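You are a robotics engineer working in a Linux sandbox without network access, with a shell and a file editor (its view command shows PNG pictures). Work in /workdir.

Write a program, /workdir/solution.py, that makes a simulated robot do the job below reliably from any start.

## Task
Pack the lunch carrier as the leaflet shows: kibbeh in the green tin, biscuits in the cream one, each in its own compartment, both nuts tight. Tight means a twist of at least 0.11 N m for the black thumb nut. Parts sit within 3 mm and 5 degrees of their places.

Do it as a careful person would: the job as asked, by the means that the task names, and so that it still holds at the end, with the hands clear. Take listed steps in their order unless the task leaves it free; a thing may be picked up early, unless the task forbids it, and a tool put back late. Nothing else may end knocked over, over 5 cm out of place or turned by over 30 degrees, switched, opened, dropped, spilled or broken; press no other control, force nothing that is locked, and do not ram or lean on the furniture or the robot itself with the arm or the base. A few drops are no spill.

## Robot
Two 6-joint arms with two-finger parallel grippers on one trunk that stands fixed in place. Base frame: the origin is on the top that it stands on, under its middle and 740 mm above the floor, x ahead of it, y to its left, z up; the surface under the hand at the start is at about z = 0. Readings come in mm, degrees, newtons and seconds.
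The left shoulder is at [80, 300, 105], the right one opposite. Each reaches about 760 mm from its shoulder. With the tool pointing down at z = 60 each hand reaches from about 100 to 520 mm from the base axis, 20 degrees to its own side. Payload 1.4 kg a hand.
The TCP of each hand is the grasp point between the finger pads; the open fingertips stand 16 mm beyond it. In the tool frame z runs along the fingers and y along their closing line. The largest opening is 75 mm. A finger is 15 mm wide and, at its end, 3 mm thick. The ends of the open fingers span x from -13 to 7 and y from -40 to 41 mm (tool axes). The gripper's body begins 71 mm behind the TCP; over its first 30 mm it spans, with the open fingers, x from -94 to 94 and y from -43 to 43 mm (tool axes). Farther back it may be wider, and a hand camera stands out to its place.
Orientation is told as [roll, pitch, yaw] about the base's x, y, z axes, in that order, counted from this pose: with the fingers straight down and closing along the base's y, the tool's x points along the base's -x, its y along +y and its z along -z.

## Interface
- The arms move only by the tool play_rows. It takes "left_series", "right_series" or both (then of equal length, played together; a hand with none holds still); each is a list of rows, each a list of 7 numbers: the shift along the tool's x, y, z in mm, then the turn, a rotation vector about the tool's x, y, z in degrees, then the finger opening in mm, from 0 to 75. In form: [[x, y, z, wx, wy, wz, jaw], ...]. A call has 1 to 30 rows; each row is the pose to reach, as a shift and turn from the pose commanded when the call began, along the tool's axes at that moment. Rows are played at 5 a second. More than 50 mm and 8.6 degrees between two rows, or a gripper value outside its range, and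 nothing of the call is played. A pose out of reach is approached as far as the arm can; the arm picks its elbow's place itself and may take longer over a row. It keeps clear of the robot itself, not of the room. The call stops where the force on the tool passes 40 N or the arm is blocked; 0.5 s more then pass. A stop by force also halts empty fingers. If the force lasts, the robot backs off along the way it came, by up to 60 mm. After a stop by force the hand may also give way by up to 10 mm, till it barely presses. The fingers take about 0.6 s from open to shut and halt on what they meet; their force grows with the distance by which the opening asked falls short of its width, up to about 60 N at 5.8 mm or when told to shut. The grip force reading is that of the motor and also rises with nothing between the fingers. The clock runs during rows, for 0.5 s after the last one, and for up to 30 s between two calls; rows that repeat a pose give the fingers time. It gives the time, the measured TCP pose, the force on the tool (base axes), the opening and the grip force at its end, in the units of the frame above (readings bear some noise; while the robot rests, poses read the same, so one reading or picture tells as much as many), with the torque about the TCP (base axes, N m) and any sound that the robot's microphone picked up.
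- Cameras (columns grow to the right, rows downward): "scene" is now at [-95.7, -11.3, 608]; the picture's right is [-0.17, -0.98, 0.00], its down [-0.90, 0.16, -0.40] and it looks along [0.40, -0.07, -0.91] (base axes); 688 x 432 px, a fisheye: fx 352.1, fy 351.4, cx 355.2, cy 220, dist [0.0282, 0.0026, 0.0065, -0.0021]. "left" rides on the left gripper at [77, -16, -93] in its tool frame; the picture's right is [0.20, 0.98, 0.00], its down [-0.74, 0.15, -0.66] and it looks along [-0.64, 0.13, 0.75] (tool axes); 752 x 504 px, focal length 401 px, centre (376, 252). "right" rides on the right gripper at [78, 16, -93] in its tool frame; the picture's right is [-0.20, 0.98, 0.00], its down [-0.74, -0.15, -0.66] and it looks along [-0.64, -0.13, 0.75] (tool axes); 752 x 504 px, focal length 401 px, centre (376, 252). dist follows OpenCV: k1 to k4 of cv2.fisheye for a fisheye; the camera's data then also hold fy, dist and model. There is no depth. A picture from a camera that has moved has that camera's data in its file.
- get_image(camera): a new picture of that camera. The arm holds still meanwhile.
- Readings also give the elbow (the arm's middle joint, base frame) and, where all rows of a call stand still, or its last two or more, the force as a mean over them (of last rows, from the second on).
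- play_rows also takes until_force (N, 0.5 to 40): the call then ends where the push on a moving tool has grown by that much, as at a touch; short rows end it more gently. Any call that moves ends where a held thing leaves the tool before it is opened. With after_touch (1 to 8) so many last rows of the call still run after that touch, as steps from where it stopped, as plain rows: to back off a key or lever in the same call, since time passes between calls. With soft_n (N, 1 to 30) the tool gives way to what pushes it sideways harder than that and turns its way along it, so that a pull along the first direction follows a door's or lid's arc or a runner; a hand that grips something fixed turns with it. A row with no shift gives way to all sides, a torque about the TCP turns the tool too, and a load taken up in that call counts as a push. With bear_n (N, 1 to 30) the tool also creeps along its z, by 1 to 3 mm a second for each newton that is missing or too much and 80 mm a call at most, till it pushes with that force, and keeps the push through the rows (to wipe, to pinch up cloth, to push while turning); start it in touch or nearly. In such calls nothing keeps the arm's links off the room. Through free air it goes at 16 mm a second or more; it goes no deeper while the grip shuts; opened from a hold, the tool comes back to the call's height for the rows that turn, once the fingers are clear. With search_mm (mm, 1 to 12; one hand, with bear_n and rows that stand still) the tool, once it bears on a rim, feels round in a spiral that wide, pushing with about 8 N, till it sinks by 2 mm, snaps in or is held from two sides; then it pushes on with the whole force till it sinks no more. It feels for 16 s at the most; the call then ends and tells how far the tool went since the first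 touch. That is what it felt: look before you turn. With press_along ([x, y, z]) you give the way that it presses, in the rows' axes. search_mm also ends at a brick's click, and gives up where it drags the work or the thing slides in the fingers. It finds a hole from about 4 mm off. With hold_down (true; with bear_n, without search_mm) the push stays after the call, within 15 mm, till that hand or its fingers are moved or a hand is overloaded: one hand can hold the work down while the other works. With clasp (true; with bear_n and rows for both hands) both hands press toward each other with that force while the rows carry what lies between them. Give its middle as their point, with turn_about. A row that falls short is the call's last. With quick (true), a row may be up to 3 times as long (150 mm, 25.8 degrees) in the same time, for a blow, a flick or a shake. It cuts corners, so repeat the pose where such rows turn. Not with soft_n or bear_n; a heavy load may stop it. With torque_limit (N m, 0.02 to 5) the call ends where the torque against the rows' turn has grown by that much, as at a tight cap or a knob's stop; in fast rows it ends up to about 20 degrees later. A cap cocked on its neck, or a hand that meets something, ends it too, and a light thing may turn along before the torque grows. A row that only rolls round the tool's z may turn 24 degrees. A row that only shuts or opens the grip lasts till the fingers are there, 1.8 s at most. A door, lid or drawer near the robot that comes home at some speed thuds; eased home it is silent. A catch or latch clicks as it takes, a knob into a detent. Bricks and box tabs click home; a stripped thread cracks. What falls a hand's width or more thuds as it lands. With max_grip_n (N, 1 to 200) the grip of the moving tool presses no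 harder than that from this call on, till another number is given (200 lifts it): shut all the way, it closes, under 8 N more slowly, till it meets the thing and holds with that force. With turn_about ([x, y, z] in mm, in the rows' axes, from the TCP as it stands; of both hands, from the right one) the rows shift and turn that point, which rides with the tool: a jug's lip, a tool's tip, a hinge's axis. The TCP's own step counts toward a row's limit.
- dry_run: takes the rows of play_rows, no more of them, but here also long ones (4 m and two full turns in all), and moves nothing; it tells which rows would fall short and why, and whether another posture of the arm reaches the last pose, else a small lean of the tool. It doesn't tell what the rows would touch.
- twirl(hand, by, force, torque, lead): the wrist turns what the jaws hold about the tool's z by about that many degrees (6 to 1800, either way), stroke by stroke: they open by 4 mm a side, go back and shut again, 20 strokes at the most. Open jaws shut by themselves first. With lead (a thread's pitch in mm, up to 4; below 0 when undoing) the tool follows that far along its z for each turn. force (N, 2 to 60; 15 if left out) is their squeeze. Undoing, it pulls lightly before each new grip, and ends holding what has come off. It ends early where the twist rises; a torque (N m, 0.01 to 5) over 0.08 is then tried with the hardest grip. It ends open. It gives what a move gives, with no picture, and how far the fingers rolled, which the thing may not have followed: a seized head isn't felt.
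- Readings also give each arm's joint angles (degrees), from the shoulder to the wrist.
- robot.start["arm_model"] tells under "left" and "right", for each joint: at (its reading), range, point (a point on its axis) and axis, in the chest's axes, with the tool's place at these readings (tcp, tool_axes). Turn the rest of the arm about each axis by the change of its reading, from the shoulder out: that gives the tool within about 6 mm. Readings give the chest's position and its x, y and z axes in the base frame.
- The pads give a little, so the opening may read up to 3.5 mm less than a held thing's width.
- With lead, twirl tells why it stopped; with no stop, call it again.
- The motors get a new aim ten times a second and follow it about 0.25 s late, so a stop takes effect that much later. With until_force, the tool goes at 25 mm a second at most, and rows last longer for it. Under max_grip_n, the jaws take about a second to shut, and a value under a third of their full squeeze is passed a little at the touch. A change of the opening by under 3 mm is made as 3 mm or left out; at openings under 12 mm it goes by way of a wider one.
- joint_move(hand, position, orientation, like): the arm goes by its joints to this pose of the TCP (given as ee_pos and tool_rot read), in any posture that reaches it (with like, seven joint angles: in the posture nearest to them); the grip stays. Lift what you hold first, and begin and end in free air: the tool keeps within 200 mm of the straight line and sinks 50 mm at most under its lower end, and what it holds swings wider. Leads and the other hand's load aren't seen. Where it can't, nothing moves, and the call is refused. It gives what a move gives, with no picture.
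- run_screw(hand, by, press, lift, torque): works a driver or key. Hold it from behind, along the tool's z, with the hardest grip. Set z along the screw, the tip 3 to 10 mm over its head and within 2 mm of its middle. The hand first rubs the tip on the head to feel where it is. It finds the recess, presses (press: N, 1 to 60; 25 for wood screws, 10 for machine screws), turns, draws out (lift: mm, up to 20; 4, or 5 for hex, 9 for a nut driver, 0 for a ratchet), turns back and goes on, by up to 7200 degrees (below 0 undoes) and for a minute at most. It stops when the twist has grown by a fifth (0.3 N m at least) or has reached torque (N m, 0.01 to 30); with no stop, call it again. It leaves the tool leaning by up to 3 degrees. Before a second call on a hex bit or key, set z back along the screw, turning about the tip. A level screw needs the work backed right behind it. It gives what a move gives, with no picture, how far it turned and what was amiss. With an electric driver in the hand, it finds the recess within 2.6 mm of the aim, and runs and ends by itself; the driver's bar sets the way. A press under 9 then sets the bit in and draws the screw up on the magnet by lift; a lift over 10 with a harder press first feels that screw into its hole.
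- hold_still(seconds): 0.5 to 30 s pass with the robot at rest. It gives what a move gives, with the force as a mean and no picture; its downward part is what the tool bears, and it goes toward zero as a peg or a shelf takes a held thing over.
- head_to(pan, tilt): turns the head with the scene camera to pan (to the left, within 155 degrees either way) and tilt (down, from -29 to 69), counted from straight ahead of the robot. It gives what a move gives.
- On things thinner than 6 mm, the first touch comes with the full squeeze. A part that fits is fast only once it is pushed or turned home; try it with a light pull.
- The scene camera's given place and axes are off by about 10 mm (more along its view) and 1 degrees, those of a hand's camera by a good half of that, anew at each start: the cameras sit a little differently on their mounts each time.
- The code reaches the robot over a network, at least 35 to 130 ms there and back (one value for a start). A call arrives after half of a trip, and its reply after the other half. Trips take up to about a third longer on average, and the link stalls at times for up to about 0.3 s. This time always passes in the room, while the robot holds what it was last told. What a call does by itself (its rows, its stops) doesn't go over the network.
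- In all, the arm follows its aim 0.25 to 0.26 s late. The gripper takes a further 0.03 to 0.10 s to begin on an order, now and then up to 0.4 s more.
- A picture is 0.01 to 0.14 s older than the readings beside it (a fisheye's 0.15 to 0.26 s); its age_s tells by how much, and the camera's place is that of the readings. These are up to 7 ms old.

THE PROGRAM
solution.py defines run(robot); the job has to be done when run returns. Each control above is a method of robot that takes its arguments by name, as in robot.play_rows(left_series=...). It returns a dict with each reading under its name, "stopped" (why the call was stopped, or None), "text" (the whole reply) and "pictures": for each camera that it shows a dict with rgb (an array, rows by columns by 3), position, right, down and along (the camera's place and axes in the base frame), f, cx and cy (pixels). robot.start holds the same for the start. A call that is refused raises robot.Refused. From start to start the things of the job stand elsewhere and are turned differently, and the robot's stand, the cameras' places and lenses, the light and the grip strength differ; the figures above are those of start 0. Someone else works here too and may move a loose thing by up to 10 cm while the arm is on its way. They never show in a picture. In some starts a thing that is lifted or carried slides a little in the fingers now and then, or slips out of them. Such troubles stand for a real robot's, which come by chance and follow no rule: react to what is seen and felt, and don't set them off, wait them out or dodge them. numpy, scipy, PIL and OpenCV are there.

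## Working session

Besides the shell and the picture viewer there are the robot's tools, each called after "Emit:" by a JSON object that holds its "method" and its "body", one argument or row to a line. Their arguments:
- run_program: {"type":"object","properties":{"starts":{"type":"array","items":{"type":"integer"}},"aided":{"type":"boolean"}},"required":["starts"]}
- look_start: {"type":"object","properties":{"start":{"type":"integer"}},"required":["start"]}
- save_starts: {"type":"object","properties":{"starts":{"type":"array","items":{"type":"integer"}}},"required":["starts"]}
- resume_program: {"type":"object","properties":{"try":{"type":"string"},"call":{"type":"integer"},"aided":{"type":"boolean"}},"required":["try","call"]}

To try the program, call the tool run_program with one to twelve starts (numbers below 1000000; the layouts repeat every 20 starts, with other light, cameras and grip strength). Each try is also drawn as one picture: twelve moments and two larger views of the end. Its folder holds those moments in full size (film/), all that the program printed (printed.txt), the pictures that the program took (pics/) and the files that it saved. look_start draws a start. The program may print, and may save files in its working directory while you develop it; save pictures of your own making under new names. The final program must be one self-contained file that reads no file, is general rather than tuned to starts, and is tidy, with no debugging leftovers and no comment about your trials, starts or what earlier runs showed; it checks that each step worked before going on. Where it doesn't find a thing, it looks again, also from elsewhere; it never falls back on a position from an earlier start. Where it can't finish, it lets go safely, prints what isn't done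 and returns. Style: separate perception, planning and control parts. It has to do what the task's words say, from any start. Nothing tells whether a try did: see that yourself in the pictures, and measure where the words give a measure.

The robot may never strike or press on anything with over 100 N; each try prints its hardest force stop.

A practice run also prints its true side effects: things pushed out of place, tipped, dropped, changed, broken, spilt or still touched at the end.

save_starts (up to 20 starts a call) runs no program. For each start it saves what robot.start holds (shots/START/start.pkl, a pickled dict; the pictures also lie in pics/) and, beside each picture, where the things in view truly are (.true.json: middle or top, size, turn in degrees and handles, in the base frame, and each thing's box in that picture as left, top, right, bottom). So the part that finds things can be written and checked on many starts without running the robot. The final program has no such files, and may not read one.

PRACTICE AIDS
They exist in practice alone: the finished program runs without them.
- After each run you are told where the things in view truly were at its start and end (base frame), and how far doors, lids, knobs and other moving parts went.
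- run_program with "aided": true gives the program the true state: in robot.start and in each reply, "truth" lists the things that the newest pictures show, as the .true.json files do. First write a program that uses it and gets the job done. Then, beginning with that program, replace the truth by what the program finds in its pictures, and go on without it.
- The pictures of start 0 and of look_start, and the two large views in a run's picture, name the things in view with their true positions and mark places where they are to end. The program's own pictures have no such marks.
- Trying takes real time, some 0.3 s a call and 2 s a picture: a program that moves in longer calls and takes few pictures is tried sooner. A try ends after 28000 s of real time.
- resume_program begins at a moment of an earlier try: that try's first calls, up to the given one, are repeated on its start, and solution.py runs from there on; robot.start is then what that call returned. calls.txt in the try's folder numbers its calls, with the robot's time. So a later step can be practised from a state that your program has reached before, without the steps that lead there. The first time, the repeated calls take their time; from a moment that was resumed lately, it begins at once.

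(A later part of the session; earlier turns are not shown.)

```bash
cd /workdir && cat src/d_survey.py
```

```text
# ======================================================================================
# Perception: finding things on the table
# ======================================================================================

def wood_among(tints):
    """The wood's tint in one picture's light."""
    warm = (tints[:, 1] > 0.08) & (tints[:, 1] < 0.35) & (tints[:, 2] > 0.2)
    return np.median(tints[warm], 0).astype(np.float32) if warm.sum() > 50 else np.float32([4.9, 0.19, 0.36])


def likeness(kind, colours, wood, shadow=0.0):
    """How like the kind's colour some colours are, if they may be darker by a shadow."""
    errors = tint_of(colours) - wood - kind.tint
    errors[..., 0] += np.clip(-errors[..., 0], 0, shadow)
    return np.exp(-0.5 * length(errors / kind.leeway) ** 2)


def disc(radius):
    cells = np.arange(-int(radius / Overhead.CELL), int(radius / Overhead.CELL) + 1) * Overhead.CELL
    return (np.hypot(*np.meshgrid(cells, cells)) <= radius).astype(np.uint8)


class Overhead:
    """A picture redrawn as a map of the table: rows run along x, columns along y."""

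    CELL = 3.0
    PLACES = np.stack(np.meshgrid(np.arange(-130, 640, CELL), np.arange(-690, 690, CELL), indexing="ij"), -1)

    def __init__(self, picture):
        self.picture = picture
        self.seen = self.shown(12)
        self.seen &= length(self.points(0) - picture.eye) < 4.0 * picture.eye[2]
        tints = tint_of(self.colours(0))
        self.wood = wood_among(tints[self.seen])
        self.tints = cv2.blur(tints - self.wood, (2, 2))
        bleached = np.clip(self.tints[..., :1], 0, 0.6) * [0.15, -0.12, -0.12]
        self.wooden = self.seen & np.all(np.abs(self.tints - bleached) < [0.75, 0.14, 0.15], -1)

    def points(self, height):
        return np.dstack([self.PLACES, np.full(self.PLACES.shape[:2], height)])

    def shown(self, height, things=()):
        return self.picture.shows(self.points(height).reshape(-1, 3), things).reshape(self.PLACES.shape[:2])

    def colours(self, height):
        return self.picture.sample(self.picture.rgb, self.picture.project(self.points(height)))

    def mean_over(self, values, kernel):
        """The mean of the values that are in view, under a kernel around each cell."""
        kernel = kernel.astype(np.float32)
        total, area = (cv2.filter2D((layer * self.seen).astype(np.float32), -1, kernel) for layer in (values, 1.0))
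        return total / np.maximum(area, 0.4 * kernel.sum())

    def candidates(self, kind):
        """Places where the kind's colour stands out amid wood, the clearest first."""
        colours = self.colours(kind.patch[0, 2] + 4)
        alike = likeness(kind, colours, self.wood)
        if kind.small:
            ground = cv2.medianBlur(colours.astype(np.uint8), 27).astype(np.float32)
            alike *= np.clip((tint_of(colours) - tint_of(ground)) @ kind.contrast, 0, 1)
        inner, outer = kind.spot
        ring = disc(outer + 12)
        ring -= np.pad(disc(outer), (len(ring) - len(disc(outer))) // 2)
        scores = self.mean_over(alike, disc(inner)) - self.mean_over(alike, ring)
        scores *= np.clip(self.mean_over(self.wooden, ring) / 0.55, 0, 1) ** 2 * self.seen
        peaks = (scores > 0.1) & (scores >= cv2.dilate(scores, disc(outer)))
        order = np.argsort(-scores[peaks])
        return list(zip(self.PLACES[peaks][order], scores[peaks][order]))

    def boards(self):
        """Where the wood is the paler one of the boards."""
        paleness = cv2.GaussianBlur(self.tints @ np.float32([0.15, -1, -0.5]), (0, 0), 1.5)
        values = paleness[self.wooden & (self.PLACES[..., 0] > 100)]
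        split = values.mean()
        for _ in range(8):
            split = (np.median(values[values < split]) + np.median(values[values >= split])) / 2
        return paleness > split


def has_its_colour(picture, thing):
    points = apply(thing.pose, thing.kind.patch)
    points = points[picture.shows(points)]
    if len(points) == 0:
        return True
    colour = np.median(picture.sample(picture.rgb, picture.project(points)[None])[0], 0)
    wood = wood_among(tint_of(picture.rgb[::6, ::6].reshape(-1, 3)))
    return likeness(thing.kind, colour, wood, 1.0 if picture.close else 0.0) > 0.002


def share_in_view(picture, thing, others=()):
    return picture.shows(apply(thing.pose, thing.shape.cloud[::4]), others).mean()


def resting(kind, middle, tilt=0.0, yaw=0.0, ground=4.0):
    """A thing of this kind that lies with its middle above a point."""
    thing = Thing(kind, pose_of(about_z(yaw) @ about_y(tilt)))
    thing.pose = shift(middle[0] - thing.middle[0], middle[1] - thing.middle[1], ground - thing.bottom) @ thing.pose
    return thing


def level(thing):
    """Takes a thing that seems all but upright as upright."""
    if tilt_of(thing.pose) < (8 if thing.kind.small else 2):
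        thing.pose = upright(thing.middle - about_z(yaw_of(thing.pose)) @ thing.shape.middle, yaw_of(thing.pose))


def fit_swung(picture, thing, doubt, pivot, axis, angles, others=()):
    """Fits a thing from starts that are swung by each of some angles, till one fits very well; keeps the best."""
    start, found = thing.pose, []
    for angle in angles:
        thing.pose = turned_about(start, pivot, angle * axis)
        result = fit(picture, [thing], doubt, others=others)
        found.append((result.overall - 0.01 * np.sqrt(abs(angle)), result, thing.pose))
        if result.overall > 0.76 or (abs(angle) > 10 and max(option[0] for option in found) > 0.5):
            break
    _, result, thing.pose = max(found, key=lambda option: option[0])
    return result


def fit_loose(picture, thing, doubt, others):
    """Fits one thing, minding that a handle is hard to place end-on and that a tin's dividers form a cross."""
    angles = (0, 2, -2, 4, -4) if thing.kind is HANDLE and picture.close else (0,)
    result = fit_swung(picture, thing, doubt, thing.middle, thing.pose[:3, 1], angles, others)
    if thing.shape is GREEN_TIN.shape and not thing.sure:
        twin = Thing(thing.kind, thing.pose @ upright((0, 0, 0), 90))
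        rival = refine(picture, [twin], [twin.pose], doubt, others)
        if rival.overall > result.overall:
            thing.pose, result = twin.pose, rival
    return result


def identify(picture, kind, middle, spread, tilts=(0,), ground=4.0, others=()):
    """The match and the best fit of a kind, among the ways in which it may lie; spread is its place's covariance."""
    found = []
    for tilt in tilts:
        thing = resting(kind, middle, tilt, ground=ground)
        doubt = doubt_of([0, 0, 0, 2, 2, 72.0 if tilt == 90 else 1.0 if kind.round else 36.0])
        doubt[:3, :3] = spread
        result = fit_loose(picture, thing, doubt, others)
        thing.doubt = result.doubt
        found.append((result.overall - 0.06 * (tilt > 0) if result.evidence[0] > 3 else 0.0, thing))
    return max(found, key=lambda pair: pair[0])


@dataclass(eq=False)
class Seat:
    """A part's place in the frame's axes, the height at which it begins to go in, and who sits there."""
    kind: Kind
    pose: np.ndarray
    entry: float
    thing: Thing = None


class Carrier:
    """The frame with the parts that have been put on it."""

    PLAY = {KIBBEH: (2, 2, 1, 2, 2, 1), BISCUIT: (2, 2, 1, 2, 2, 1), HANDLE: (0.4, 0.4, 0.5, 4, 0.3, 0.3),
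            NUT: (0.3, 0.3, 2, 1, 1, 1), LID: (0.5, 0.5, 0.3, 0.3, 0.3, 1)}
    TIN_PLAY = (0.5, 0.5, 0.2, 0.15, 0.15, 0.4)

    def __init__(self, frame):
        self.frame = frame
        quarters = list(itertools.product((23, -23), (23, -23)))
        self.seats = [Seat(GREEN_TIN, shift(z=8), 90), *[Seat(KIBBEH, shift(x, y, 12), 48) for x, y in quarters],
                      Seat(CREAM_TIN, shift(z=48), 90), *[Seat(BISCUIT, shift(x, y, 52), 88) for x, y in quarters],
                      Seat(LID, shift(z=82), 88), Seat(HANDLE, shift(z=LID_TOP), POST_TOP),
                      *[Seat(NUT, shift(end * POST_X, 0, THREAD_START), POST_TOP) for end in ENDS]]

    @property
    def things(self):
        return [self.frame] + [seat.thing for seat in self.seats if seat.thing]

    def free_seats(self, kind):
        return [seat for seat in self.seats if seat.kind is kind and not seat.thing]

    def arrange(self):
        for seat in self.seats:
            if seat.thing:
                seat.thing.pose = self.frame.pose @ seat.pose

    def loosen(self, spread=3.0):
        """Forgets the fine measurements, which hold only for the posture in which they were taken."""
        self.frame.pose = upright(self.frame.pose[:3, 3] * [1, 1, 0], yaw_of(self.frame.pose))
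        self.frame.doubt = doubt_of([spread, spread, 1.5, 0.5, 0.5, spread / 2])
        self.arrange()

    def measure(self, picture, others=(), unsure=None, least=0.35):
        """Fits the whole stack, and tells whether it is there; the part in the unsure seat may be well off."""
        self.arrange()
        before = self.frame.pose
        seats = [seat for seat in self.seats if seat.thing]
        play = [doubt_of((3, 3, 3, 2, 2, 1) if seat is unsure else self.PLAY.get(seat.kind, self.TIN_PLAY),
                         self.frame.pose[:3, :3]) for seat in seats]
        result = fit(picture, self.things, self.frame.doubt + STEP_DOUBT, play, others)
        if result.overall < least:
            self.frame.pose = before
            self.arrange()
            return False
        self.frame.doubt = result.doubt[:6, :6]
        return True

    def relocate(self, picture, others=()):
        """Looks for the whole stack up to a hand's width from where it was, and tells whether it turned up."""
        before = self.frame.pose
        self.frame.doubt = doubt_of([45, 45, 1.5, 0.5, 0.5, 14])
        found = self.measure(picture, others, least=0.5)
        self.frame.pose = self.frame.pose if found else before
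        self.loosen()
        return found

    def local(self, pose):
        return inverse(self.frame.pose) @ pose

    def accept(self, seat):
        """Whether the part that was just measured in a seat sits well; if not, the seat is free again."""
        local = self.local(seat.thing.pose)
        error = local[:3, 3] - seat.pose[:3, 3]
        food = seat.kind in FOOD
        if length(error[:2]) > (9 if food else 3) or error[2] > (4 if food else 2.5):
            seat.thing = None
        elif food:
            seat.pose = shift(*error[:2]) @ seat.pose
        return seat.thing is not None


STEP_DOUBT = doubt_of([0.5, 0.5, 0.5, 0.2, 0.2, 0.2])
TRIP_DOUBT = doubt_of([4, 4, 2, 1.5, 1.5, 1.5])


class Scene:
    """What is known to be on the table."""

    def __init__(self):
        self.loose = []
        self.held = None
        self.carrier = None
        self.mistakes = []
        self.overhead = None
        self.clutter = np.zeros((0, 3))

    @property
    def things(self):
        return self.loose + ([self.held] if self.held else []) + (self.carrier.things if self.carrier else [])

    def loose_ones(self, kind):
        return [thing for thing in self.loose if thing.kind is kind]

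    def lacking(self, kind):
        return kind.count - sum(thing.kind is kind for thing in self.things)

    def near(self, place, radius, without=None):
        return [thing for thing in self.things if thing is not without
                and length(thing.middle[:2] - place[:2]) < radius + thing.shape.radius]

    def taken(self, place, margin):
        """Whether a known thing stands at this place."""
        column = np.array([(*place[:2], z) for z in (8, 14, 20, 30, 50)])
        return any(thing.shape.distance(apply(inverse(thing.pose), column)).min() < margin
                   for thing in self.near(place, margin))

    def discover(self, picture, overhead=None):
        """Adds the things that a picture shows; one seen from close by takes the place of one that is not sure."""
        overhead = overhead or Overhead(picture)
        for kind in KINDS:
            unsure = [thing for thing in self.loose_ones(kind) if picture.close and not thing.sure]
            if self.lacking(kind) + len(unsure) <= 0:
                continue
            found = []
            for place, score in overhead.candidates(kind)[:kind.count + 4]:
                if self.taken(place, 6) or min(length(place - (60, y)) for y in (300, -300)) > 640:
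                    continue
                ray = np.append(place, 16) - picture.eye
                spread = np.diag([4.5, 4.5, 1.5]) ** 2 + 16 * np.outer(ray, ray) / ray[2] ** 2
                match, thing = identify(picture, kind, place, spread, others=self.near(place, 120))
                errors = sum(other is kind and length(where - thing.middle) < 25 for other, where in self.mistakes)
                if match > 0.45 and has_its_colour(picture, thing) and share_in_view(picture, thing) > 0.6:
                    found.append((score * match ** 2 * 0.3 ** errors, thing))
            for merit, thing in sorted(found, key=lambda pair: -pair[0]):
                if merit < 0.06 or self.taken(thing.middle, 8):
                    continue
                if self.lacking(kind) <= 0 and unsure and merit > 0.25 and length(thing.middle - picture.eye) < 250:
                    unsure.sort(key=lambda other: -length(other.middle - thing.middle))
                    self.loose.remove(unsure.pop())
                if self.lacking(kind) > 0:
                    self.add(thing)

    def add(self, thing):
        if thing.kind is FRAME:
            self.carrier = Carrier(thing)
            self.carrier.loosen()
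        else:
            self.loose.append(thing)

    def take(self, thing):
        self.loose.remove(thing)
        self.held = thing

    def follow_held(self, picture, tool):
        """Measures the held thing, which may have slid or swung between the pads; False if it is not there."""
        held = self.held
        angles = (0,) if held.kind in FOOD else (0, 2, -2, 4, -4, 7, -7, *np.outer(np.arange(12, 90, 8), ENDS).ravel())
        arm = lever(held.pose[:3, 3] - tool[:3, 3])
        doubt = arm @ doubt_of([3, 0.7, 3, 1.5, 0.3 if held.kind in FOOD else 3, 1.5], tool[:3, :3]) @ arm.T
        return fit_swung(picture, held, doubt, apply(tool, [0, 0, 5]), tool[:3, 1], angles).overall > 0.3

    def follow(self, picture, thing, slack=TRIP_DOUBT):
        """Measures a loose thing anew; False, and nothing changed, if it is not where it was."""
        before = thing.pose
        result = fit_loose(picture, thing, thing.doubt + slack, self.near(thing.middle, 100, thing))
        if result.overall < 0.48 or not has_its_colour(picture, thing):
            thing.pose = before
            return False
        thing.doubt, thing.sure = result.doubt, True
        level(thing)
        return True

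    def examine(self, picture, thing):
        """Measures a loose thing from close by, and finds out how it lies."""
        if not thing.kind.small:
            return self.follow(picture, thing)
        ground = thing.bottom if thing.bottom > 18 else np.clip(thing.bottom, 2, 6)
        match, found = identify(picture, thing.kind, thing.middle, np.diag([6, 6, 4]) ** 2, thing.kind.tilts, ground,
                                self.near(thing.middle, 100, thing))
        if match < 0.48 or not has_its_colour(picture, found):
            return False
        thing.pose, thing.doubt, thing.sure = found.pose, found.doubt, True
        level(thing)
        return True

    def update(self, picture, target):
        """Brings the target and its neighbours up to date; False if the target is not there."""
        there = self.examine(picture, target)
        if not there:
            self.mistakes.append((target.kind, target.middle))
            self.loose.remove(target)
        for thing in self.near(target.middle, 70, target):
            if (thing in self.loose and share_in_view(picture, thing, self.near(thing.middle, 100, thing)) > 0.9
                    and not self.follow(picture, thing)):
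                self.loose.remove(thing)
        self.discover(picture)
        return there

    def map_clutter(self, overhead):
        """Whatever is neither wood nor a known thing stands in the way; the white leaflet leans back."""
        self.overhead = overhead
        other = (overhead.shown(0, self.things) & overhead.seen & ~overhead.wooden).astype(np.uint8)
        other = cv2.morphologyEx(cv2.morphologyEx(other, cv2.MORPH_CLOSE, disc(4)), cv2.MORPH_OPEN, disc(24))
        ahead = (overhead.PLACES[..., 0] > 400) & (np.abs(overhead.PLACES[..., 1]) < 480)
        white = other & ahead & (overhead.tints[..., 0] > 0.25) & (overhead.tints[..., 2] < -0.2)
        count, labels, stats, _ = cv2.connectedComponentsWithStats(white.astype(np.uint8))
        heights = 55.0 * other
        if count > 1:
            leaflet = np.maximum.accumulate(labels == 1 + stats[1:, cv2.CC_STAT_AREA].argmax(), axis=0)
            heights = np.where(leaflet, 1.9 * overhead.CELL * np.cumsum(leaflet, axis=0), heights)
        points = np.dstack([overhead.PLACES, heights])[::2, ::4].reshape(-1, 3)
        self.clutter = points[points[:, 2] > 0]

    def obstacles(self, without=None):
        return np.concatenate([self.clutter, FIXTURES] + [apply(thing.pose, thing.shape.cloud) for thing in self.things
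                                                          if thing is not without and thing is not self.held])

    def free_spots(self, radius, without=None):
        """Points, well apart, on the table or on a board, that have level bare wood all round."""
        overhead = self.overhead
        places = overhead.PLACES
        bare = overhead.wooden.copy()
        if without is not None:
            bare |= length(places - without.middle[:2]) < without.shape.radius + 15
        on_board = overhead.mean_over(overhead.boards(), disc(radius + 8))
        free = (overhead.mean_over(bare, disc(radius + 8)) > 0.93) & (np.abs(on_board - 0.5) > 0.38)
        vacant = np.ones(bare.shape, np.uint8)
        cells = np.round((self.obstacles(without)[:, :2] - places[0, 0]) / overhead.CELL).astype(int)
        vacant[tuple(cells.clip(0, np.array(bare.shape) - 1).T)] = 0
        room = cv2.distanceTransform(vacant, cv2.DIST_L2, 5) * overhead.CELL
        free &= overhead.seen & (room > radius + 12) & (places[..., 0] > 80)
        spots = []
        for cell in np.argwhere(free)[np.argsort(-room[free])][::3]:
            place = places[tuple(cell)]
            if all(length(place - spot[:2]) > 45 for spot in spots):
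                spots.append(np.array([*place, BOARD_HEIGHT * (on_board[tuple(cell)] > 0.5)]))
        return spots
```

```bash
cd /workdir && cat src/b_models.py dev/tail.py
```

```text
# ======================================================================================
# Models of the things and of the robot
# ======================================================================================

def turned(profile, x=0.0):
    """Corners of a body of revolution about an upright axis, from pairs of radius and height."""
    count = max(12, int(np.pi / np.arccos(1 - 0.08 / max(radius for radius, _ in profile))))
    angles = np.arange(count) * 2 * np.pi / count
    return np.array([(x + radius * np.cos(angle), radius * np.sin(angle), z)
                     for radius, z in profile for angle in angles])


def cylinder(radius, low, high, x=0.0):
    return turned([(radius, low), (radius, high)], x)


def box(xs, ys, zs):
    return np.array(list(itertools.product(xs, ys, zs)), float)


def rod(start, end, radius, count=12):
    """Corners of a round bar between two points."""
    across = np.linalg.svd(np.subtract(end, start)[None])[2][1:]
    angles = np.arange(count) * 2 * np.pi / count
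    ring = radius * np.stack([np.cos(angles), np.sin(angles)], 1) @ across
    return np.concatenate([ring + start, ring + end])


def wire(path, radius):
    """Corners of each piece of a round wire that is bent along a path in the plane y = 0."""
    ways = unit(np.gradient(np.cumsum([np.zeros(3), *unit(np.diff(path, axis=0))], axis=0), axis=0))
    angles = np.arange(12)[:, None] * np.pi / 6
    rings = [point + radius * (np.cos(angles) * [0, 1, 0] + np.sin(angles) * np.cross(way, [0, 1, 0]))
             for point, way in zip(path, ways)]
    return [np.concatenate(pair) for pair in zip(rings, rings[1:])]


class Solid:
    """A convex body given by its corners, perhaps with a convex hollow that opens on its faces."""

    def __init__(self, corners, hollow=None):
        self.hull = ConvexHull(corners)
        self.corners = corners
        self.planes = np.unique(self.hull.equations.round(5), axis=0)
        self.middle = (corners.min(0) + corners.max(0)) / 2
        self.radius = length(corners - self.middle).max()
        self.hollow = None if hollow is None else Solid(hollow)

    def distance(self, points):
        """How far points are outside, or at least that far; below zero inside."""
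        outside = (points @ self.planes[:, :3].T + self.planes[:, 3]).max(-1)
        return outside if self.hollow is None else np.maximum(outside, -self.hollow.distance(points))

    def passage(self, eye, rays, grow):
        """The shares of each ray at which it enters and leaves the body."""
        rates = rays @ self.planes[:, :3].T
        shares = (grow - self.planes[:, :3] @ eye - self.planes[:, 3]) / np.where(rates == 0, 1e-9, rates)
        return np.where(rates < 0, shares, 0).max(1), np.where(rates >= 0, shares, 1).min(1)

    def hides(self, eye, rays, grow):
        enters, leaves = self.passage(eye, rays, grow)
        hidden = enters < leaves
        if self.hollow is not None:
            first, last = self.hollow.passage(eye, rays, 0.3 + abs(grow))
            hidden &= (first > enters) | (last < leaves)
        return hidden

    def ridges(self):
        """Each edge as its two ends and the outward normals of the two faces that meet there."""
        found = []
        for body in filter(None, (self, self.hollow)):
            faces, corners = body.hull.equations, body.hull.simplices
            flush = np.abs(faces[:, None] - self.planes).max(2).min(1) < 1e-3
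            normals = np.where(flush[:, None], 1, -1) * faces[:, :3]
            for first, slot in itertools.product(range(len(faces)), range(3)):
                second = body.hull.neighbors[first, slot]
                if first < second and normals[first] @ normals[second] < 0.9999:
                    found.append([*body.corners[np.delete(corners[first], slot)], normals[first], normals[second]])
        return np.array(found)


class Shape:
    """A union of solids, with points along its edges for matching pictures and for keeping clear."""

    SPACING = 4.0

    def __init__(self, *solids):
        self.solids = [solid if isinstance(solid, Solid) else Solid(solid) for solid in solids]
        self.corners = np.concatenate([solid.corners for solid in self.solids])
        self.middle = (self.corners.min(0) + self.corners.max(0)) / 2
        self.radius = length(self.corners - self.middle).max()

    def edges(self):
        """Rows of a point, the stretch of edge it stands for and the two normals there."""
        kept = []
        for solid in self.solids:
            rows = np.array([[start + (index + 0.5) / count * (end - start), (end - start) / count, first, second]
                             for start, end, first, second in solid.ridges()
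                             for count in [int(np.ceil(length(end - start) / self.SPACING))]
                             for index in range(count)])
            for other in self.solids:
                if other is not solid:
                    probes = rows[:, :1] + 0.3 * rows[:, 2:] - 0.1 * rows[:, :1:-1]
                    rows = rows[other.distance(probes).min(1) > 0]
            kept.append(rows)
        return np.concatenate(kept)

    def cloud(self):
        """Surface points about 3 mm apart."""
        points = np.concatenate([self.edges[:, 0], self.corners])
        return points[np.unique(np.round(points / 3.5), axis=0, return_index=True)[1]]

    def edges_seen_from(self, eye):
        """Points and stretches of the edges that face an eye, and which of them are outlines."""
        points, stretches, normals = self.edges[:, 0], self.edges[:, 1], self.edges[:, 2:]
        facing = (np.einsum("nfi,ni->nf", normals, eye - points) > 0).sum(1)
        sharp = (normals[:, 0] * normals[:, 1]).sum(1) < 0.5
        seen = (facing == 1) | (sharp & (facing == 2))
        return points[seen], stretches[seen], facing[seen] == 1

    def hides(self, eye, points, grow):
        """Which points the shape, grown by a margin, hides from an eye."""
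        rays = points - eye
        directions = unit(rays)
        hidden = np.zeros(len(points), bool)
        for solid in self.solids:
            offset = solid.middle - eye
            near = offset @ offset - (directions @ offset) ** 2 < (solid.radius + 2 * abs(grow)) ** 2
            near &= ~hidden
            if near.any():
                hidden[near] = solid.hides(eye, rays[near], grow)
        return hidden

    def distance(self, points):
        """How far each point is from the shape, at least."""
        return np.min([solid.distance(points) for solid in self.solids], 0)

    def clearance(self, pose, points, enough=30.0):
        """How far the shape, at a pose, keeps from all these points; no more than enough."""
        local = (points - pose[:3, 3]) @ pose[:3, :3]
        local = local[np.all((local > self.corners.min(0) - enough) & (local < self.corners.max(0) + enough), 1)]
        return float(self.distance(local).min(initial=enough))

    def lowest(self, pose):
        return float((self.corners @ pose[2, :3]).min() + pose[2, 3])


POST_X, POST_TOP, LID_TOP, THREAD_START = 78.0, 112.0, 92.0, 103.9
BOARD_HEIGHT = 8.0
ENDS = (1, -1)


def frame_shape():
    return Shape(cylinder(63, 0, 8), box((-88, 88), (-11, 11), (0, 8)),
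                 *[turned([(3, 8), (3, POST_TOP - 0.8), (2.2, POST_TOP)], end * POST_X) for end in ENDS])


def tin_shape():
    return Shape(Solid(cylinder(60, 0, 40), cylinder(57, 4, 40)),
                 box((-57, 57), (-1.5, 1.5), (4, 13.5)), box((-1.5, 1.5), (-57, 57), (4, 13.5)),
                 *[Solid(cylinder(9, 22, 34, end * POST_X), cylinder(4, 22, 34, end * POST_X)) for end in ENDS],
                 *[box((end * 59, end * 71), (-6, 6), (24, 32)) for end in ENDS])


def lid_shape():
    return Shape(cylinder(55, 0, 6), cylinder(60.3, 6, 10), cylinder(7.5, 10, 20), cylinder(10.8, 20, 28))


def handle_shape():
    grip = turned([(radius, end * half) for radius, half in ((6.5, 23), (7.55, 22.55), (8, 21.5)) for end in ENDS])
    solids = [apply(pose_of(about_y(90), (0, 0, 45.6)), grip)]
    leg = np.array([(41.8, 0, 5), (34.7, 0, 36.5), (33.3, 0, 40.3), (30.8, 0, 43.3), (27.4, 0, 45.1), (22, 0, 45.6)])
    for end in ENDS:
        solids += [Solid(cylinder(11, 0, 6, end * POST_X), cylinder(3.7, 0, 6, end * POST_X)),
                   box((end * 36.2, end * 73), (-9.4, 9.4), (0, 6)), *wire(leg * [end, 1, 1], 2.75)]
    return Shape(*solids)


def nut_shape():
    return Shape(Solid(cylinder(13, 7, 19.3), cylinder(3.3, 7, 19.3)), Solid(cylinder(7.5, 0, 7), cylinder(3.3, 0, 7)))


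def kibbeh_shape():
    return Shape(turned([(11.5, 0), (15, 1.6), (16.4, 5), (16.9, 13), (16.4, 21), (15, 24.4), (11.5, 26)]))


def biscuit_shape():
    return Shape(turned([(15, 0), (17, 4), (17, 10), (15, 17), (10.5, 23), (5, 25.7), (1, 26)]))


FINGER_TIP = np.concatenate([box((-7, 6), (0, 2.5), [15]), box((-14, 6), (0, 4.5), [5]), box((-35, 6), (0, 9), [-18])])
FINGER_ROOT = np.concatenate([box((-35, 6), (0, 9), [-18]), box((-54, 6), (0, 18), [-39]),
                              box((-70, 6), (0, 25), [-55, -71])])
HAND_BODY = [Solid(box((-94, 94), (-43, 43), (-101, -71))), Solid(rod((-44, 0, -100), (-44, 0, -200), 42, 8)),
             Solid(box((-40, 100), (-36, 36), (-135, -76)))]


@functools.lru_cache(maxsize=None)
def finger_shape(gap):
    return Shape(*[(piece + [0, gap / 2, 0]) * [1, end, 1] for piece in (FINGER_TIP, FINGER_ROOT) for end in ENDS])


HAND = Shape(*HAND_BODY)


def arm_shape(kinematics, joints):
    """The links of an arm, somewhat thicker than they are, in the base frame."""
    places = kinematics.joint_places(joints)
    return Shape(*[rod(start - 40 * unit(end - start), end + 45 * unit(end - start), 58, 8)
                   for start, end in zip(places, places[1:])])


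MAST = Shape(cylinder(58, 0, 14), rod((0, 0, 0), (-14, 0, 55), 48, 12), rod((0, 0, 0), (-150, 0, 570), 28, 8))
STANDS = Shape(*[piece for y in (300, -300)
                 for piece in (box((15, 105), (y - 105, y + 105), (0, 12)), rod((60, y, 0), (60, y, 105), 50, 12))])
FIXTURES = np.concatenate([MAST.cloud, STANDS.cloud])


def disc_points(radii, z):
    return np.array([(radius * np.cos(angle), radius * np.sin(angle), z)
                     for radius in radii for angle in np.radians(np.arange(0, 360, 30))])


@dataclass(eq=False)
class Kind:
    """What a sort of thing looks like.

    tint is its colour against the table's wood, as logarithms of brightness, red over green and green
    over blue; patch holds points that show this colour, and spot the radii within which and beyond
    which it is seen and not seen from above. turns are the yaws at which it looks the same, tilts the
    ways in which it may lie; contrast weighs the tints so that a small thing differs by 1 from its ground.
    """
    name: str
    count: int
    shape: Shape
    tint: tuple
    leeway: tuple
    patch: np.ndarray
    spot: tuple
    turns: tuple = tuple(range(0, 360, 15))
    tilts: tuple = (0,)
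    contrast: tuple = (0, 0, 0)

    @property
    def round(self):
        return len(self.turns) > 2

    @property
    def small(self):
        return self.shape.radius < 40


FRAME = Kind("frame", 1, frame_shape(), (0.08, -0.21, -0.31), (0.3, 0.08, 0.08), disc_points((20, 45), 8), (52, 75), (0, 180))
GREEN_TIN = Kind("green tin", 1, tin_shape(), (-0.7, -1.3, 0.05), (0.6, 0.5, 0.25), disc_points((20, 45), 28), (52, 85), (0, 180))
CREAM_TIN = Kind("cream tin", 1, GREEN_TIN.shape, (0.1, -0.17, -0.02), (0.6, 0.045, 0.1), GREEN_TIN.patch, (52, 85), (0, 180))
LID = Kind("lid", 1, lid_shape(), (-0.3, -0.16, -0.24), (0.45, 0.07, 0.09), disc_points((35, 50), 9), (50, 70))
HANDLE = Kind("handle", 1, handle_shape(), (-0.05, 0.35, 0.4), (0.4, 0.2, 0.3), box((-16, -8, 0, 8, 16), (-2, 2), [46]), (7, 30), (0, 180))
KIBBEH = Kind("kibbeh", 4, kibbeh_shape(), (-0.85, 0.4, 0.05), (0.35, 0.13, 0.2), disc_points((4, 8), 13), (13, 28), tilts=(0, 90), contrast=(-0.5, 3, 0))
BISCUIT = Kind("biscuit", 4, biscuit_shape(), (0.6, -0.11, 0.05), (0.55, 0.15, 0.3), disc_points((4, 8), 13), (14, 26), contrast=(1.5, -7.5, 5))
NUT = Kind("nut", 2, nut_shape(), (-1.9, -0.24, -0.43), (0.55, 0.17, 0.2), disc_points((4, 7), 12), (9, 22), tilts=(0, 90, 180), contrast=(-1.5, 0, 0))
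FOOD = (KIBBEH, BISCUIT)
KINDS = (FRAME, GREEN_TIN, CREAM_TIN, LID, HANDLE, KIBBEH, BISCUIT, NUT)


@dataclass(eq=False)
class Thing:
    """A thing with its pose and the doubt about that; it is sure once a hand camera has seen it."""
    kind: Kind
    pose: np.ndarray
    doubt: np.ndarray = None
    sure: bool = False

    @property
    def shape(self):
        return self.kind.shape

    @property
    def middle(self):
        return apply(self.pose, self.shape.middle)

    @property
    def bottom(self):
        return self.shape.lowest(self.pose)

    @property
    def top(self):
        return float(apply(self.pose, self.shape.corners)[:, 2].max())

    @property
    def standing(self):
        return tilt_of(self.pose) < 35

# ---------------- development only ----------------
import pickle, time, traceback, sys
np.set_printoptions(suppress=True, precision=1, linewidth=200)
class Logged:
    def __init__(s, robot):
        s._r = robot; s.start = robot.start; s.Refused = robot.Refused; s.log = [dict(call='start', kw={}, out=s._strip(robot.start))]; s.truth = robot.start.get('truth'); s.time = 0
    def _strip(s, o):
        o = dict(o); o.pop('text', None) if not o.get('stopped') else None
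        if o.get('pictures'): o['pictures'] = {k: {a: b for a, b in p.items() if a != 'rgb'} for k, p in o['pictures'].items()}
        return o
    def __getattr__(s, name):
        f = getattr(s._r, name)
        def call(**kw):
            try: o = f(**kw)
            except s._r.Refused as e:
                s.log.append(dict(call=name, kw=kw, refused=str(e))); trace('REFUSED', e); raise
            for p in (o.get('pictures') or {}).values(): p['call'] = len(s.log)
            s.log.append(dict(call=name, kw=kw, out=s._strip(o))); s.time = o.get('time_s', s.time)
            if o.get('truth'): s.truth = o['truth']
            odd = {k: v for k, v in o.items() if v and (k in ('stopped', 'heard') or 'reach' in k)}
            if odd: trace('!!', odd)
            return o
        return call
    def things(s, name):
        t = s.truth or []; t = t['things'] if isinstance(t, dict) else t
        return [x for x in t if name in x['name']]
TRACE = open('trace.txt', 'w'); FITS = []; T0 = time.time()
def trace(*a): print(len(R.log)-1, f'{R.time:.0f}s', *a, file=TRACE, flush=True)
import base64
TN = {'frame': 'frame', 'green tin': 'enamel', 'cream tin': 'enamel', 'lid': 'lid', 'handle': 'handle', 'kibbeh': 'kibbeh', 'biscuit': 'biscuit', 'nut': 'nut'}
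def versus(t):
    c = [x for x in R.things(TN[t.kind.name])]
    if not c: return f'{t.kind.name} {t.middle} t{tilt_of(t.pose):.0f}'
    x = min(c, key=lambda x: length(x['centre']-t.middle))
    return f"{t.kind.name} err{t.middle-x['centre']}" + ('' if t.kind.round else f" y{wrap(yaw_of(t.pose)-x['yaw'],180):.1f}") + f" t{tilt_of(t.pose):.1f}/{x['tilt']}"
_pinit = Picture.__init__
def _pi(self, shot, *a, **k): _pinit(self, shot, *a, **k); self.call = shot.get('call', 0)
Picture.__init__ = _pi
_fit = fit
def fit(picture, things, doubt, play=None, others=()):
    before = [t.pose for t in things]; r = _fit(picture, things, doubt, play, others); who = sys._getframe(1).f_code.co_name
    if isinstance(things[0].kind, Kind):
        hand = picture.distortion is None
        FITS.append(dict(call=picture.call, who=who, pose=picture.pose, tool=picture.blockers[0][1] if hand else None, gap=2*picture.blockers[0][0].solids[0].corners[:, 1].min() if hand else 0, kinds=[t.kind.name for t in things], before=before,
                         after=[t.pose for t in things], others=[(t.kind.name, t.pose) for t in others], doubt=doubt, play=play, match=r.match, evidence=r.evidence))
        if who == 'fit_swung': FITS[-1]['who'] = who = sys._getframe(2).f_code.co_name; who = FITS[-1]['who'] = sys._getframe(3).f_code.co_name if who == 'fit_loose' else who
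        if hand and who != 'observe' and (who != 'identify' or r.overall > .45): trace(f' fit{len(FITS)-1}', who, f'm{r.overall:.2f}', versus(things[0]), *([versus(things[-1])] if len(things) > 1 else []))
    return r
def traced(cls, name, after=None, before=None):
    f = getattr(cls, name)
    def g(self, *a, **k):
        if before: trace(name, before(self, *a, **k))
        try: r = f(self, *a, **k)
        except Exception as e:
            if not getattr(e, 'told', 0): trace('TROUBLE' if isinstance(e, Trouble) else 'ERROR', name, repr(e)[:300]); e.told = 1
            raise
        if after: trace(name, after(self, r, *a, **k))
        return r
    setattr(cls, name, g)
def snap(name):
    j = JOB[0]; car = j.scene.carrier
    SNAPS[len(R.log)-1] = dict(name=name, arms={s: dict(errors=a.calibration.errors, mount=a.calibration.mount, command=a.command, jaw=a.jaw, hold=a.hold) for s, a in j.crew.arms.items()}, head=j.lookout.head_error,
        loose=[(t.kind.name, t.pose, t.doubt) for t in j.scene.loose], held=j.scene.held and (j.scene.held.kind.name, j.scene.held.pose, None), clutter=j.scene.clutter,
        frame=car and car.frame.pose, seats=car and [(s.pose, s.thing is not None) for s in car.seats])
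    return name
SNAPS = {}; JOB = []
_jinit = Job.__init__
def _ji(self, robot): _jinit(self, robot); JOB.append(self)
Job.__init__ = _ji
traced(Lookout, 'take_stock', lambda s, r, p: '; '.join(versus(t) for t in s.scene.things))
traced(Lookout, 'search', None, lambda s, k: k.name)
traced(Adjustment, 'observe', lambda s, r, c, *a: f'{c.side} {r} {c.errors}')
traced(Packer, 'advance', None, lambda s, k: snap(k.name))
traced(Packer, 'choose', lambda s, r, t: f'{r.side} lean{180-tilt_of(r.thing.pose@r.grasp):.0f} cost{r.cost:.1f} at{r.thing.middle}')
traced(Packer, 'seat', None, lambda s, arm, seat, goal: f'{seat.pose[:3,3]} heading{yaw_of(goal@inverse(arm.hold)@pose_of(TOOL_DOWN)):.0f}')
traced(Packer, 'set_down', None, lambda s, arm: '')
traced(Arm, 'descend', lambda s, r, goal, *a: f'left {r:.1f} err{nudge_between(goal, s.pose)}')
traced(Arm, 'grip', lambda s, r, h: f'jaw{s.jaw} gap{s.gap} f{s.squeeze}')
traced(Fastener, 'measure', lambda s, r: f'h{r:.2f} off{(inverse(s.seat.thing.pose)@s.arm.pose@inverse(s.threading.grasp))[:3,3]} ' + ' '.join(f"{x['name'][:5]}{x['centre']}y{x['yaw']}" for n in ('nut', 'frame') for x in R.things(n) if n != 'nut' or length(x['centre']-s.seat.thing.middle) < 20))
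traced(Fastener, 'stroke', lambda s, r, yaws, torque: f"{r} {torque} M{R.log[-2]['out'][s.arm.side+'_moment']} F{R.log[-2]['out'][s.arm.side+'_force']}")
traced(Fastener, 'approach', lambda s, r, seat: f'{s.arm.side} lean{180-tilt_of(s.threading.grasp):.0f} x{len(s.threading.yaws)} lags {s.lags[0]} {s.lags[1]}', lambda s, seat: snap('fasten'))
def restore(job, text):
    S = pickle.loads(base64.b64decode(text)); KN = {k.name: k for k in KINDS}; sc = job.scene
    sc.clutter = S['clutter']; sc.loose = [Thing(KN[k], T, d) for k, T, d in S['loose']]; sc.held = S['held'] and Thing(KN[S['held'][0]], S['held'][1]); sc.carrier = Carrier(Thing(FRAME, S['frame']))
    for seat, (T, full) in zip(sc.carrier.seats, S['seats']): seat.pose = T; seat.thing = Thing(seat.kind, T) if full else None
    sc.carrier.loosen(); job.lookout.head_error = S['head']
    for s, a in job.crew.arms.items():
        x = S['arms'][s]; a.calibration.errors = x['errors']; a.calibration.mount = x['mount']; a.command = x['command']; a.jaw = x['jaw']; a.hold = x['hold']
traced(Carrier, 'accept', lambda s, r, seat: f'{r}', lambda s, seat: f'{untwist(inverse(seat.pose)@s.local(seat.thing.pose))}')
_run = run
def run(robot):
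    global R
    R = Logged(robot)
    try: (globals().get('experiment') or _run)(R)
    except Exception: trace(traceback.format_exc()[-900:]); print(traceback.format_exc()[-300:])
    finally:
        trace(f'END real {time.time()-T0:.0f}s cpu {time.process_time():.0f}s'); pickle.dump(R.log, open('log.pkl', 'wb')); pickle.dump((FITS, SNAPS), open('fits.pkl', 'wb'))
```

```bash
cd /workdir && cat src/a_geometry.py src/c_vision.py
```

```text
"""Packs the lunch carrier: two filled tins, lid, handle and two tight thumb nuts.

Lengths are in mm and angles in degrees. A pose is a 4x4 matrix in the robot's base frame.
A part's own frame has its origin in the middle of its underside and its x along the posts' line.
"""
import contextlib
import copy
import functools
import itertools
import types
from dataclasses import dataclass

import cv2
import numpy as np
from scipy.optimize import least_squares
from scipy.spatial import ConvexHull

# ======================================================================================
# Geometry
# ======================================================================================

UP = np.array([0.0, 0.0, 1.0])
TOOL_DOWN = np.diag([-1.0, 1.0, -1.0])
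SIDES = ("left", "right")


def rotation(vector):
    """Rotation matrix of a rotation vector."""
    return cv2.Rodrigues(np.radians(np.asarray(vector, float)))[0]


def rotation_vector(matrix):
    return np.degrees(cv2.Rodrigues(np.ascontiguousarray(matrix))[0].ravel())


def about_x(angle):
    return rotation([angle, 0, 0])


def about_y(angle):
    return rotation([0, angle, 0])


def about_z(angle):
    return rotation([0, 0, angle])


def pose_of(turn=None, place=(0, 0, 0)):
    pose = np.eye(4)
    if turn is not None:
        pose[:3, :3] = turn
    pose[:3, 3] = place
    return pose


def shift(x=0.0, y=0.0, z=0.0):
    return pose_of(place=(x, y, z))


def twist(step):
    """Pose of a shift (first three numbers) and a rotation vector (last three)."""
    return pose_of(rotation(step[3:6]), step[:3])


def untwist(pose):
    return np.concatenate([pose[:3, 3], rotation_vector(pose[:3, :3])])


def inverse(pose):
    return pose_of(pose[:3, :3].T, -pose[:3, :3].T @ pose[:3, 3])


def apply(pose, points):
    return np.asarray(points, float) @ pose[:3, :3].T + pose[:3, 3]


def length(vectors):
    return np.linalg.norm(vectors, axis=-1)


def unit(vectors):
    return vectors / (length(vectors)[..., None] + 1e-12)


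def wrap(angle, period=360.0):
    return (angle + period / 2) % period - period / 2


def bearing(vector):
    return float(np.degrees(np.arctan2(vector[1], vector[0])))


def yaw_of(pose):
    return bearing(pose[:3, 0])


def tilt_of(pose):
    return float(np.degrees(np.arccos(np.clip(pose[2, 2], -1, 1))))


def upright(place, yaw=0.0):
    return pose_of(about_z(yaw), place)


def turned_about(pose, point, vector):
    """The pose after a rotation about a point, both given in the base frame."""
    turn = rotation(vector)
    return pose_of(turn, point - turn @ point) @ pose


def gap_between(first, second):
    """Distance and angle between two poses."""
    step = untwist(inverse(first) @ second)
    return length(step[:3]), length(step[3:])


def blend(first, second, share):
    """The pose a share of the straight way from one pose to another."""
    return first @ twist(share * untwist(inverse(first) @ second))


def tool_turn(yaw, pitch=0.0, roll=0.0):
    """Tool orientation: fingers down, leaned away from the hand camera by pitch, turned by yaw."""
    return about_z(yaw) @ about_y(-pitch) @ about_x(roll) @ TOOL_DOWN


class Kinematics:
    """One arm's chain: turntable, three joints in a plane, a sideways wrist joint and the roll."""

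    UPPER_ARM, FOREARM, WRIST_LINK, ELBOW_BEND, SHOULDER_OFFSET = 264.0, 252.3, 74.0, 13.76, 20.0
    WRIST_TO_TCP = np.array([44.0, 0.0, 166.2])
    LOW = np.array([-148.0, -88.0, 24.0, -88.0, 2.0, -118.0])
    HIGH = np.array([173.0, 118.0, 175.0, 88.0, 178.0, 118.0])

    def __init__(self, side):
        self.sign = 1 if side == "left" else -1
        self.base = np.array([60.0, 300.0 * self.sign, 105.0])

    def joint_places(self, joints):
        """Shoulder, elbow, forearm's end and wrist centre."""
        slopes = np.radians(np.cumsum(joints[1:4]) - [0, self.ELBOW_BEND, 0])
        links = np.array([self.UPPER_ARM, self.FOREARM, self.WRIST_LINK])
        out = self.SHOULDER_OFFSET + np.concatenate([[0], np.cumsum(links * np.sin(slopes))])
        up = np.concatenate([[0], np.cumsum(links * np.cos(slopes))])
        azimuth = np.radians(-self.sign * joints[0])
        return self.base + np.stack([out * np.cos(azimuth), out * np.sin(azimuth), up], 1)

    def forward(self, joints):
        turn = (about_z(-self.sign * joints[0]) @ about_y(np.sum(joints[1:4]) - 180)
                @ about_x(self.sign * (joints[4] - 90)) @ about_z(self.sign * joints[5]) @ TOOL_DOWN)
        return pose_of(turn, self.joint_places(joints)[3] + turn @ self.WRIST_TO_TCP)

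    def solve(self, pose):
        """Joint angles for a tool pose, or None if it is too far; the limits are not checked."""
        wrist = pose[:3, 3] - pose[:3, :3] @ self.WRIST_TO_TCP - self.base
        azimuth = bearing(wrist)
        local = about_z(-azimuth) @ pose[:3, :3]
        sideways = np.degrees(np.arcsin(np.clip(local[1, 2], -1, 1)))
        slope = np.degrees(np.arctan2(local[0, 2], local[2, 2])) % 360
        out = np.hypot(*wrist[:2]) - self.SHOULDER_OFFSET - self.WRIST_LINK * np.sin(np.radians(slope))
        up = wrist[2] - self.WRIST_LINK * np.cos(np.radians(slope))
        cosine = ((out ** 2 + up ** 2 - self.UPPER_ARM ** 2 - self.FOREARM ** 2)
                  / (2 * self.UPPER_ARM * self.FOREARM))
        if abs(cosine) > 1:
            return None
        bend = np.arccos(cosine)
        shoulder = np.degrees(np.arctan2(out, up) - np.arctan2(self.FOREARM * np.sin(bend),
                                                               self.UPPER_ARM + self.FOREARM * cosine))
        elbow = np.degrees(bend) + self.ELBOW_BEND
        roll = bearing(((about_y(slope - 180) @ about_x(sideways)).T @ local @ TOOL_DOWN)[:, 0])
        return np.array([-self.sign * azimuth, shoulder, elbow, slope - shoulder - elbow,
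                         90 + self.sign * sideways, self.sign * roll])

    def margin(self, joints):
        """How far the nearest joint is from its limit; below zero when out of reach."""
        if joints is None:
            return -99.0
        return float(min(np.min(joints - self.LOW), np.min(self.HIGH - joints)))


def nominal_camera_mount(side):
    """Pose of a hand camera (x right, y down, z along its view) in the tool frame, as designed."""
    swing = about_z(-11.73 if side == "left" else 11.73)
    return pose_of(swing @ about_y(-41.0) @ about_z(90.0), swing @ [79.15, 0.0, -93.5])


# ======================================================================================
# Perception: pictures, and fitting shapes to their edges
# ======================================================================================

def tint_of(colours):
    """Logarithms of brightness, of red over green and of green over blue."""
    logs = np.log(colours + 4)
    return np.stack([logs[..., 1], logs[..., 0] - logs[..., 1], logs[..., 1] - logs[..., 2]], -1)


class Picture:
    """One camera picture, its pose, and the parts of the robot that stand in its view."""

    DIRECTIONS = 8

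    def __init__(self, shot, pose=None, blockers=()):
        self.rgb = np.asarray(shot["rgb"], np.float32)
        self.focus = np.array([shot["f"], shot.get("fy", shot["f"])])
        self.centre = np.array([shot["cx"], shot["cy"]])
        self.distortion = shot["dist"] if shot.get("model") == "fisheye" else None
        self.close = self.distortion is None
        if pose is None:
            pose = pose_of(np.array([shot["right"], shot["down"], shot["along"]]).T, shot["position"])
        self.pose = pose
        self.blockers = list(blockers)
        self.size = np.array(self.rgb.shape[1::-1])
        self.tones = cv2.GaussianBlur(np.sqrt(self.rgb * 255), (0, 0), 0.7)

    @property
    def eye(self):
        return self.pose[:3, 3]

    def yellowness(self):
        """The same picture with tones in which flutes and shadows hardly show."""
        twin = copy.copy(self)
        tints = tint_of(cv2.GaussianBlur(self.rgb, (0, 0), 0.9) + 8)
        twin.tones = tints @ np.float32([[12, 0], [-190, 0], [125, 30]])
        twin.__dict__.pop("edge_maps", None)
        return twin

    def project(self, points):
        local = (points - self.eye) @ self.pose[:3, :3]
        if self.distortion is None:
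            return self.centre + self.focus * local[..., :2] / np.maximum(local[..., 2:], 1.0)
        angle = np.arctan2(length(local[..., :2]), local[..., 2])
        angle = angle * np.polyval([*self.distortion[::-1], 1.0], angle ** 2)
        return self.centre + self.focus * unit(local[..., :2]) * angle[..., None]

    def contains(self, pixels, border=3):
        return np.all((pixels > border) & (pixels < self.size - 1 - border), axis=-1)

    def shows(self, points, things=()):
        """Which points lie in the picture and are hidden neither by the robot nor by these things."""
        shown = self.contains(self.project(points))
        for shape, pose, grow in ([(shape, pose, 1.0) for shape, pose in self.blockers]
                                  + [(thing.shape, thing.pose, -0.3) for thing in things]):
            back = inverse(pose)
            shown[shown] = ~shape.hides(apply(back, self.eye), apply(back, points[shown]), grow)
        return shown

    def sample(self, image, pixels):
        """An image's values at a two-dimensional array of pixel positions."""
        return cv2.remap(image, pixels.astype(np.float32), None, cv2.INTER_LINEAR, borderMode=cv2.BORDER_REPLICATE)

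    def edge_maps(self):
        """For each direction, how clearly an edge runs across it near each pixel, less the usual."""
        across, down = (cv2.Sobel(self.tones, cv2.CV_32F, *order) / 8 for order in ((1, 0), (0, 1)))
        xx, xy, yy = (cv2.GaussianBlur(product.sum(2), (0, 0), 1.0)
                      for product in (across * across, across * down, down * down))
        maps = []
        for angle in np.arange(self.DIRECTIONS) * np.pi / self.DIRECTIONS:
            cosine, sine = float(np.cos(angle)), float(np.sin(angle))
            energy = np.clip(xx * cosine ** 2 + 2 * xy * cosine * sine + yy * sine ** 2, 0, xx + yy)
            clarity = np.maximum(np.sqrt(energy) - 1.3 * np.sqrt(xx + yy - energy), 0) / (np.sqrt(energy) + 4)
            maps.append(cv2.GaussianBlur(clarity, (0, 0), 1.3) - 0.6 * cv2.blur(clarity, (21, 21)))
        return np.array(maps)

    def nearest_edges(self, pixels, normals, reach):
        """Offset along each normal to the likeliest edge within reach, and that edge's strength."""
        offsets = np.arange(-reach - 2, reach + 3)
        line = pixels[:, None] + offsets[:, None] * normals[:, None]
        sideways = normals[:, None, ::-1] * [1, -1]
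        tones = sum(self.sample(self.tones, line + step * sideways) for step in (-1.2, 0, 1.2)) / 3
        slopes = length(tones[:, 2:] - tones[:, :-2]) / 2
        before, here, after = slopes[:, :-2], slopes[:, 1:-1], slopes[:, 2:]
        strengths = np.where((here > before) & (here >= after), here, 0)
        offsets = offsets[2:-2] + 0.5 * (before - after) / np.minimum(before - 2 * here + after, -1e-6) * (strengths > 0)
        best = np.argmax(strengths / (strengths + 8) * np.exp(-1.2 * (offsets / reach) ** 2), 1)
        return offsets[np.arange(len(best)), best], strengths[np.arange(len(best)), best]


class Outline:
    """The edge points of some things that a picture should show."""

    def __init__(self, picture, things, others=()):
        found = []
        for number, thing in enumerate(things):
            points, stretches, outer = thing.shape.edges_seen_from(apply(inverse(thing.pose), picture.eye))
            found.append((apply(thing.pose, points), stretches @ thing.pose[:3, :3].T, outer,
                          np.full(len(points), number)))
        points, stretches, outer, owners = (np.concatenate(column) for column in zip(*found))
        shown = picture.shows(points, [*things, *others])
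        self.points, self.outer, self.owners = points[shown], outer[shown], owners[shown]
        self.pixels = picture.project(self.points)
        runs = picture.project(self.points + stretches[shown]) - self.pixels
        self.normals = unit(runs)[:, ::-1] * [1, -1]
        self.weights = np.minimum(length(runs) / 8, 1) * np.where(self.outer, 1.0, 0.6)


def lever(arm):
    """How a shift and turn about a point moves something at an offset from that point."""
    matrix = np.eye(6)
    matrix[:3, 3:] = np.radians(np.cross(np.eye(3), arm).T)
    return matrix


def nudged(pose, step):
    """A pose after a shift and a turn about its own origin, both along the base's axes."""
    return pose_of(rotation(step[3:]) @ pose[:3, :3], pose[:3, 3] + step[:3])


def nudge_between(first, second):
    return np.concatenate([second[:3, 3] - first[:3, 3], rotation_vector(second[:3, :3] @ first[:3, :3].T)])


def doubt_of(sizes, axes=np.eye(3)):
    """Covariance of a pose from the standard deviations of its shifts and turns along some axes."""
    frame = np.kron(np.eye(2), axes)
    return frame @ np.diag(np.square(sizes)) @ frame.T


def search(picture, things, doubt, others=()):
    """Moves a rigid group, within the doubt about its first member, to where the edges fit best."""
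    starts = [thing.pose for thing in things]
    origin = starts[0][:3, 3]
    radius = things[0].shape.radius
    distance = length(origin - picture.eye)
    step = 2.5 * distance / picture.focus[0]
    view = np.roll(np.linalg.svd((origin - picture.eye)[None])[2], -1, 0).T
    spread = np.linalg.cholesky(view.T @ doubt[:3, :3] @ view)
    strides = [step, step, step * distance / radius] / np.diag(spread)
    grid = np.array(list(itertools.product(*[np.arange(-(2.7 // s), 2.7 // s + 1) * s for s in strides])))
    grid = grid[length(grid) < 2.8]
    shifts = (grid @ spread.T @ view.T).astype(np.float32)
    turn_step = min(np.degrees(step / radius), 15.0)
    turn_count = min(2.5 * np.sqrt(doubt[5, 5]), 180) // turn_step
    best_score, best_poses = -np.inf, starts
    for angle in np.arange(-turn_count, turn_count + 1) * turn_step:
        for thing, start in zip(things, starts):
            thing.pose = turned_about(start, origin, [0, 0, angle])
        outline = Outline(picture, things, others)
        if outline.weights.sum() < 3:
            continue
        picks = np.searchsorted(np.cumsum(outline.weights), np.linspace(0.01, 0.99, 120) * outline.weights.sum())
        bins = np.round(np.arctan2(*outline.normals[picks].T[::-1]) * picture.DIRECTIONS / np.pi).astype(int)
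        pixels = picture.project(outline.points[picks] + shifts[:, None]).round().astype(int).clip(0, picture.size - 1)
        scores = picture.edge_maps[bins % picture.DIRECTIONS, pixels[..., 1], pixels[..., 0]].mean(1)
        scores -= 0.004 * (length(grid) ** 2 + angle ** 2 / doubt[5, 5])
        if scores.max() > best_score:
            best_score = scores.max()
            best_poses = [shift(*shifts[scores.argmax()]) @ thing.pose for thing in things]
    for thing, pose in zip(things, best_poses):
        thing.pose = pose


@dataclass
class Fit:
    """How well fitted things match a picture, and what the picture tells about their poses."""
    match: np.ndarray
    evidence: np.ndarray
    information: np.ndarray
    doubt: np.ndarray

    @property
    def overall(self):
        return float(self.match @ self.evidence / max(self.evidence.sum(), 1e-6))


def refine(picture, things, expected, doubt, others=(), reaches=(5, 4, 3, 2, 2)):
    """Adjusts the things' poses to nearby edges, weighed against the expected poses and their doubt."""
    count = len(things)
    stiffness = np.linalg.inv(doubt)
    result = Fit(np.zeros(count), np.zeros(count), np.zeros_like(doubt), doubt)
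    for reach in reaches:
        outline = Outline(picture, things, others)
        if len(outline.points) < 8:
            break
        offsets, strengths = picture.nearest_edges(outline.pixels, outline.normals, reach)
        pulls = np.stack([((picture.project(outline.points + 0.1 * axis) - outline.pixels) * outline.normals).sum(1)
                          for axis in np.eye(3)], 1) / 0.1
        arms = outline.points - np.array([thing.pose[:3, 3] for thing in things])[outline.owners]
        slopes = np.zeros((len(pulls), count, 6))
        slopes[np.arange(len(pulls)), outline.owners] = np.hstack([pulls, np.radians(np.cross(arms, pulls))])
        slopes = slopes.reshape(len(pulls), -1)
        strayed = np.concatenate([nudge_between(pose, thing.pose) for pose, thing in zip(expected, things)])
        clear = np.clip(strengths / 2.5 - 0.4, 0, 1)
        step = np.zeros(6 * count)
        for _ in range(5):
            weights = outline.weights * clear / (1 + ((offsets - slopes @ step) / (0.3 * reach)) ** 2) / 0.6 ** 2
            information = slopes.T @ (slopes * weights[:, None])
            step = np.linalg.solve(information + stiffness, slopes.T @ (weights * offsets) - stiffness @ strayed)
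        for thing, part in zip(things, step.reshape(-1, 6)):
            thing.pose = nudged(thing.pose, part)
        agreed = clear * np.exp(-0.5 * ((offsets - slopes @ step) / 0.9) ** 2)
        evidence = np.bincount(outline.owners, outline.weights, count)
        match = np.bincount(outline.owners, outline.weights * agreed, count) / np.maximum(evidence, 1e-6)
        result = Fit(match, evidence, information, np.linalg.inv(information + stiffness))
    return result


def fit(picture, things, doubt, play=None, others=()):
    """Fits a group whose first member has this doubt, and whose others each have some play on it."""
    if things[0].kind is BISCUIT:
        picture = picture.yellowness
    expected = [thing.pose for thing in things]
    search(picture, things, doubt, others)
    levers = np.vstack([lever(pose[:3, 3] - expected[0][:3, 3]) for pose in expected])
    joint = levers @ doubt @ levers.T
    for number, loose in enumerate(play or (), 1):
        joint[6 * number:6 * number + 6, 6 * number:6 * number + 6] += loose
    return refine(picture, things, expected, joint, others)
```

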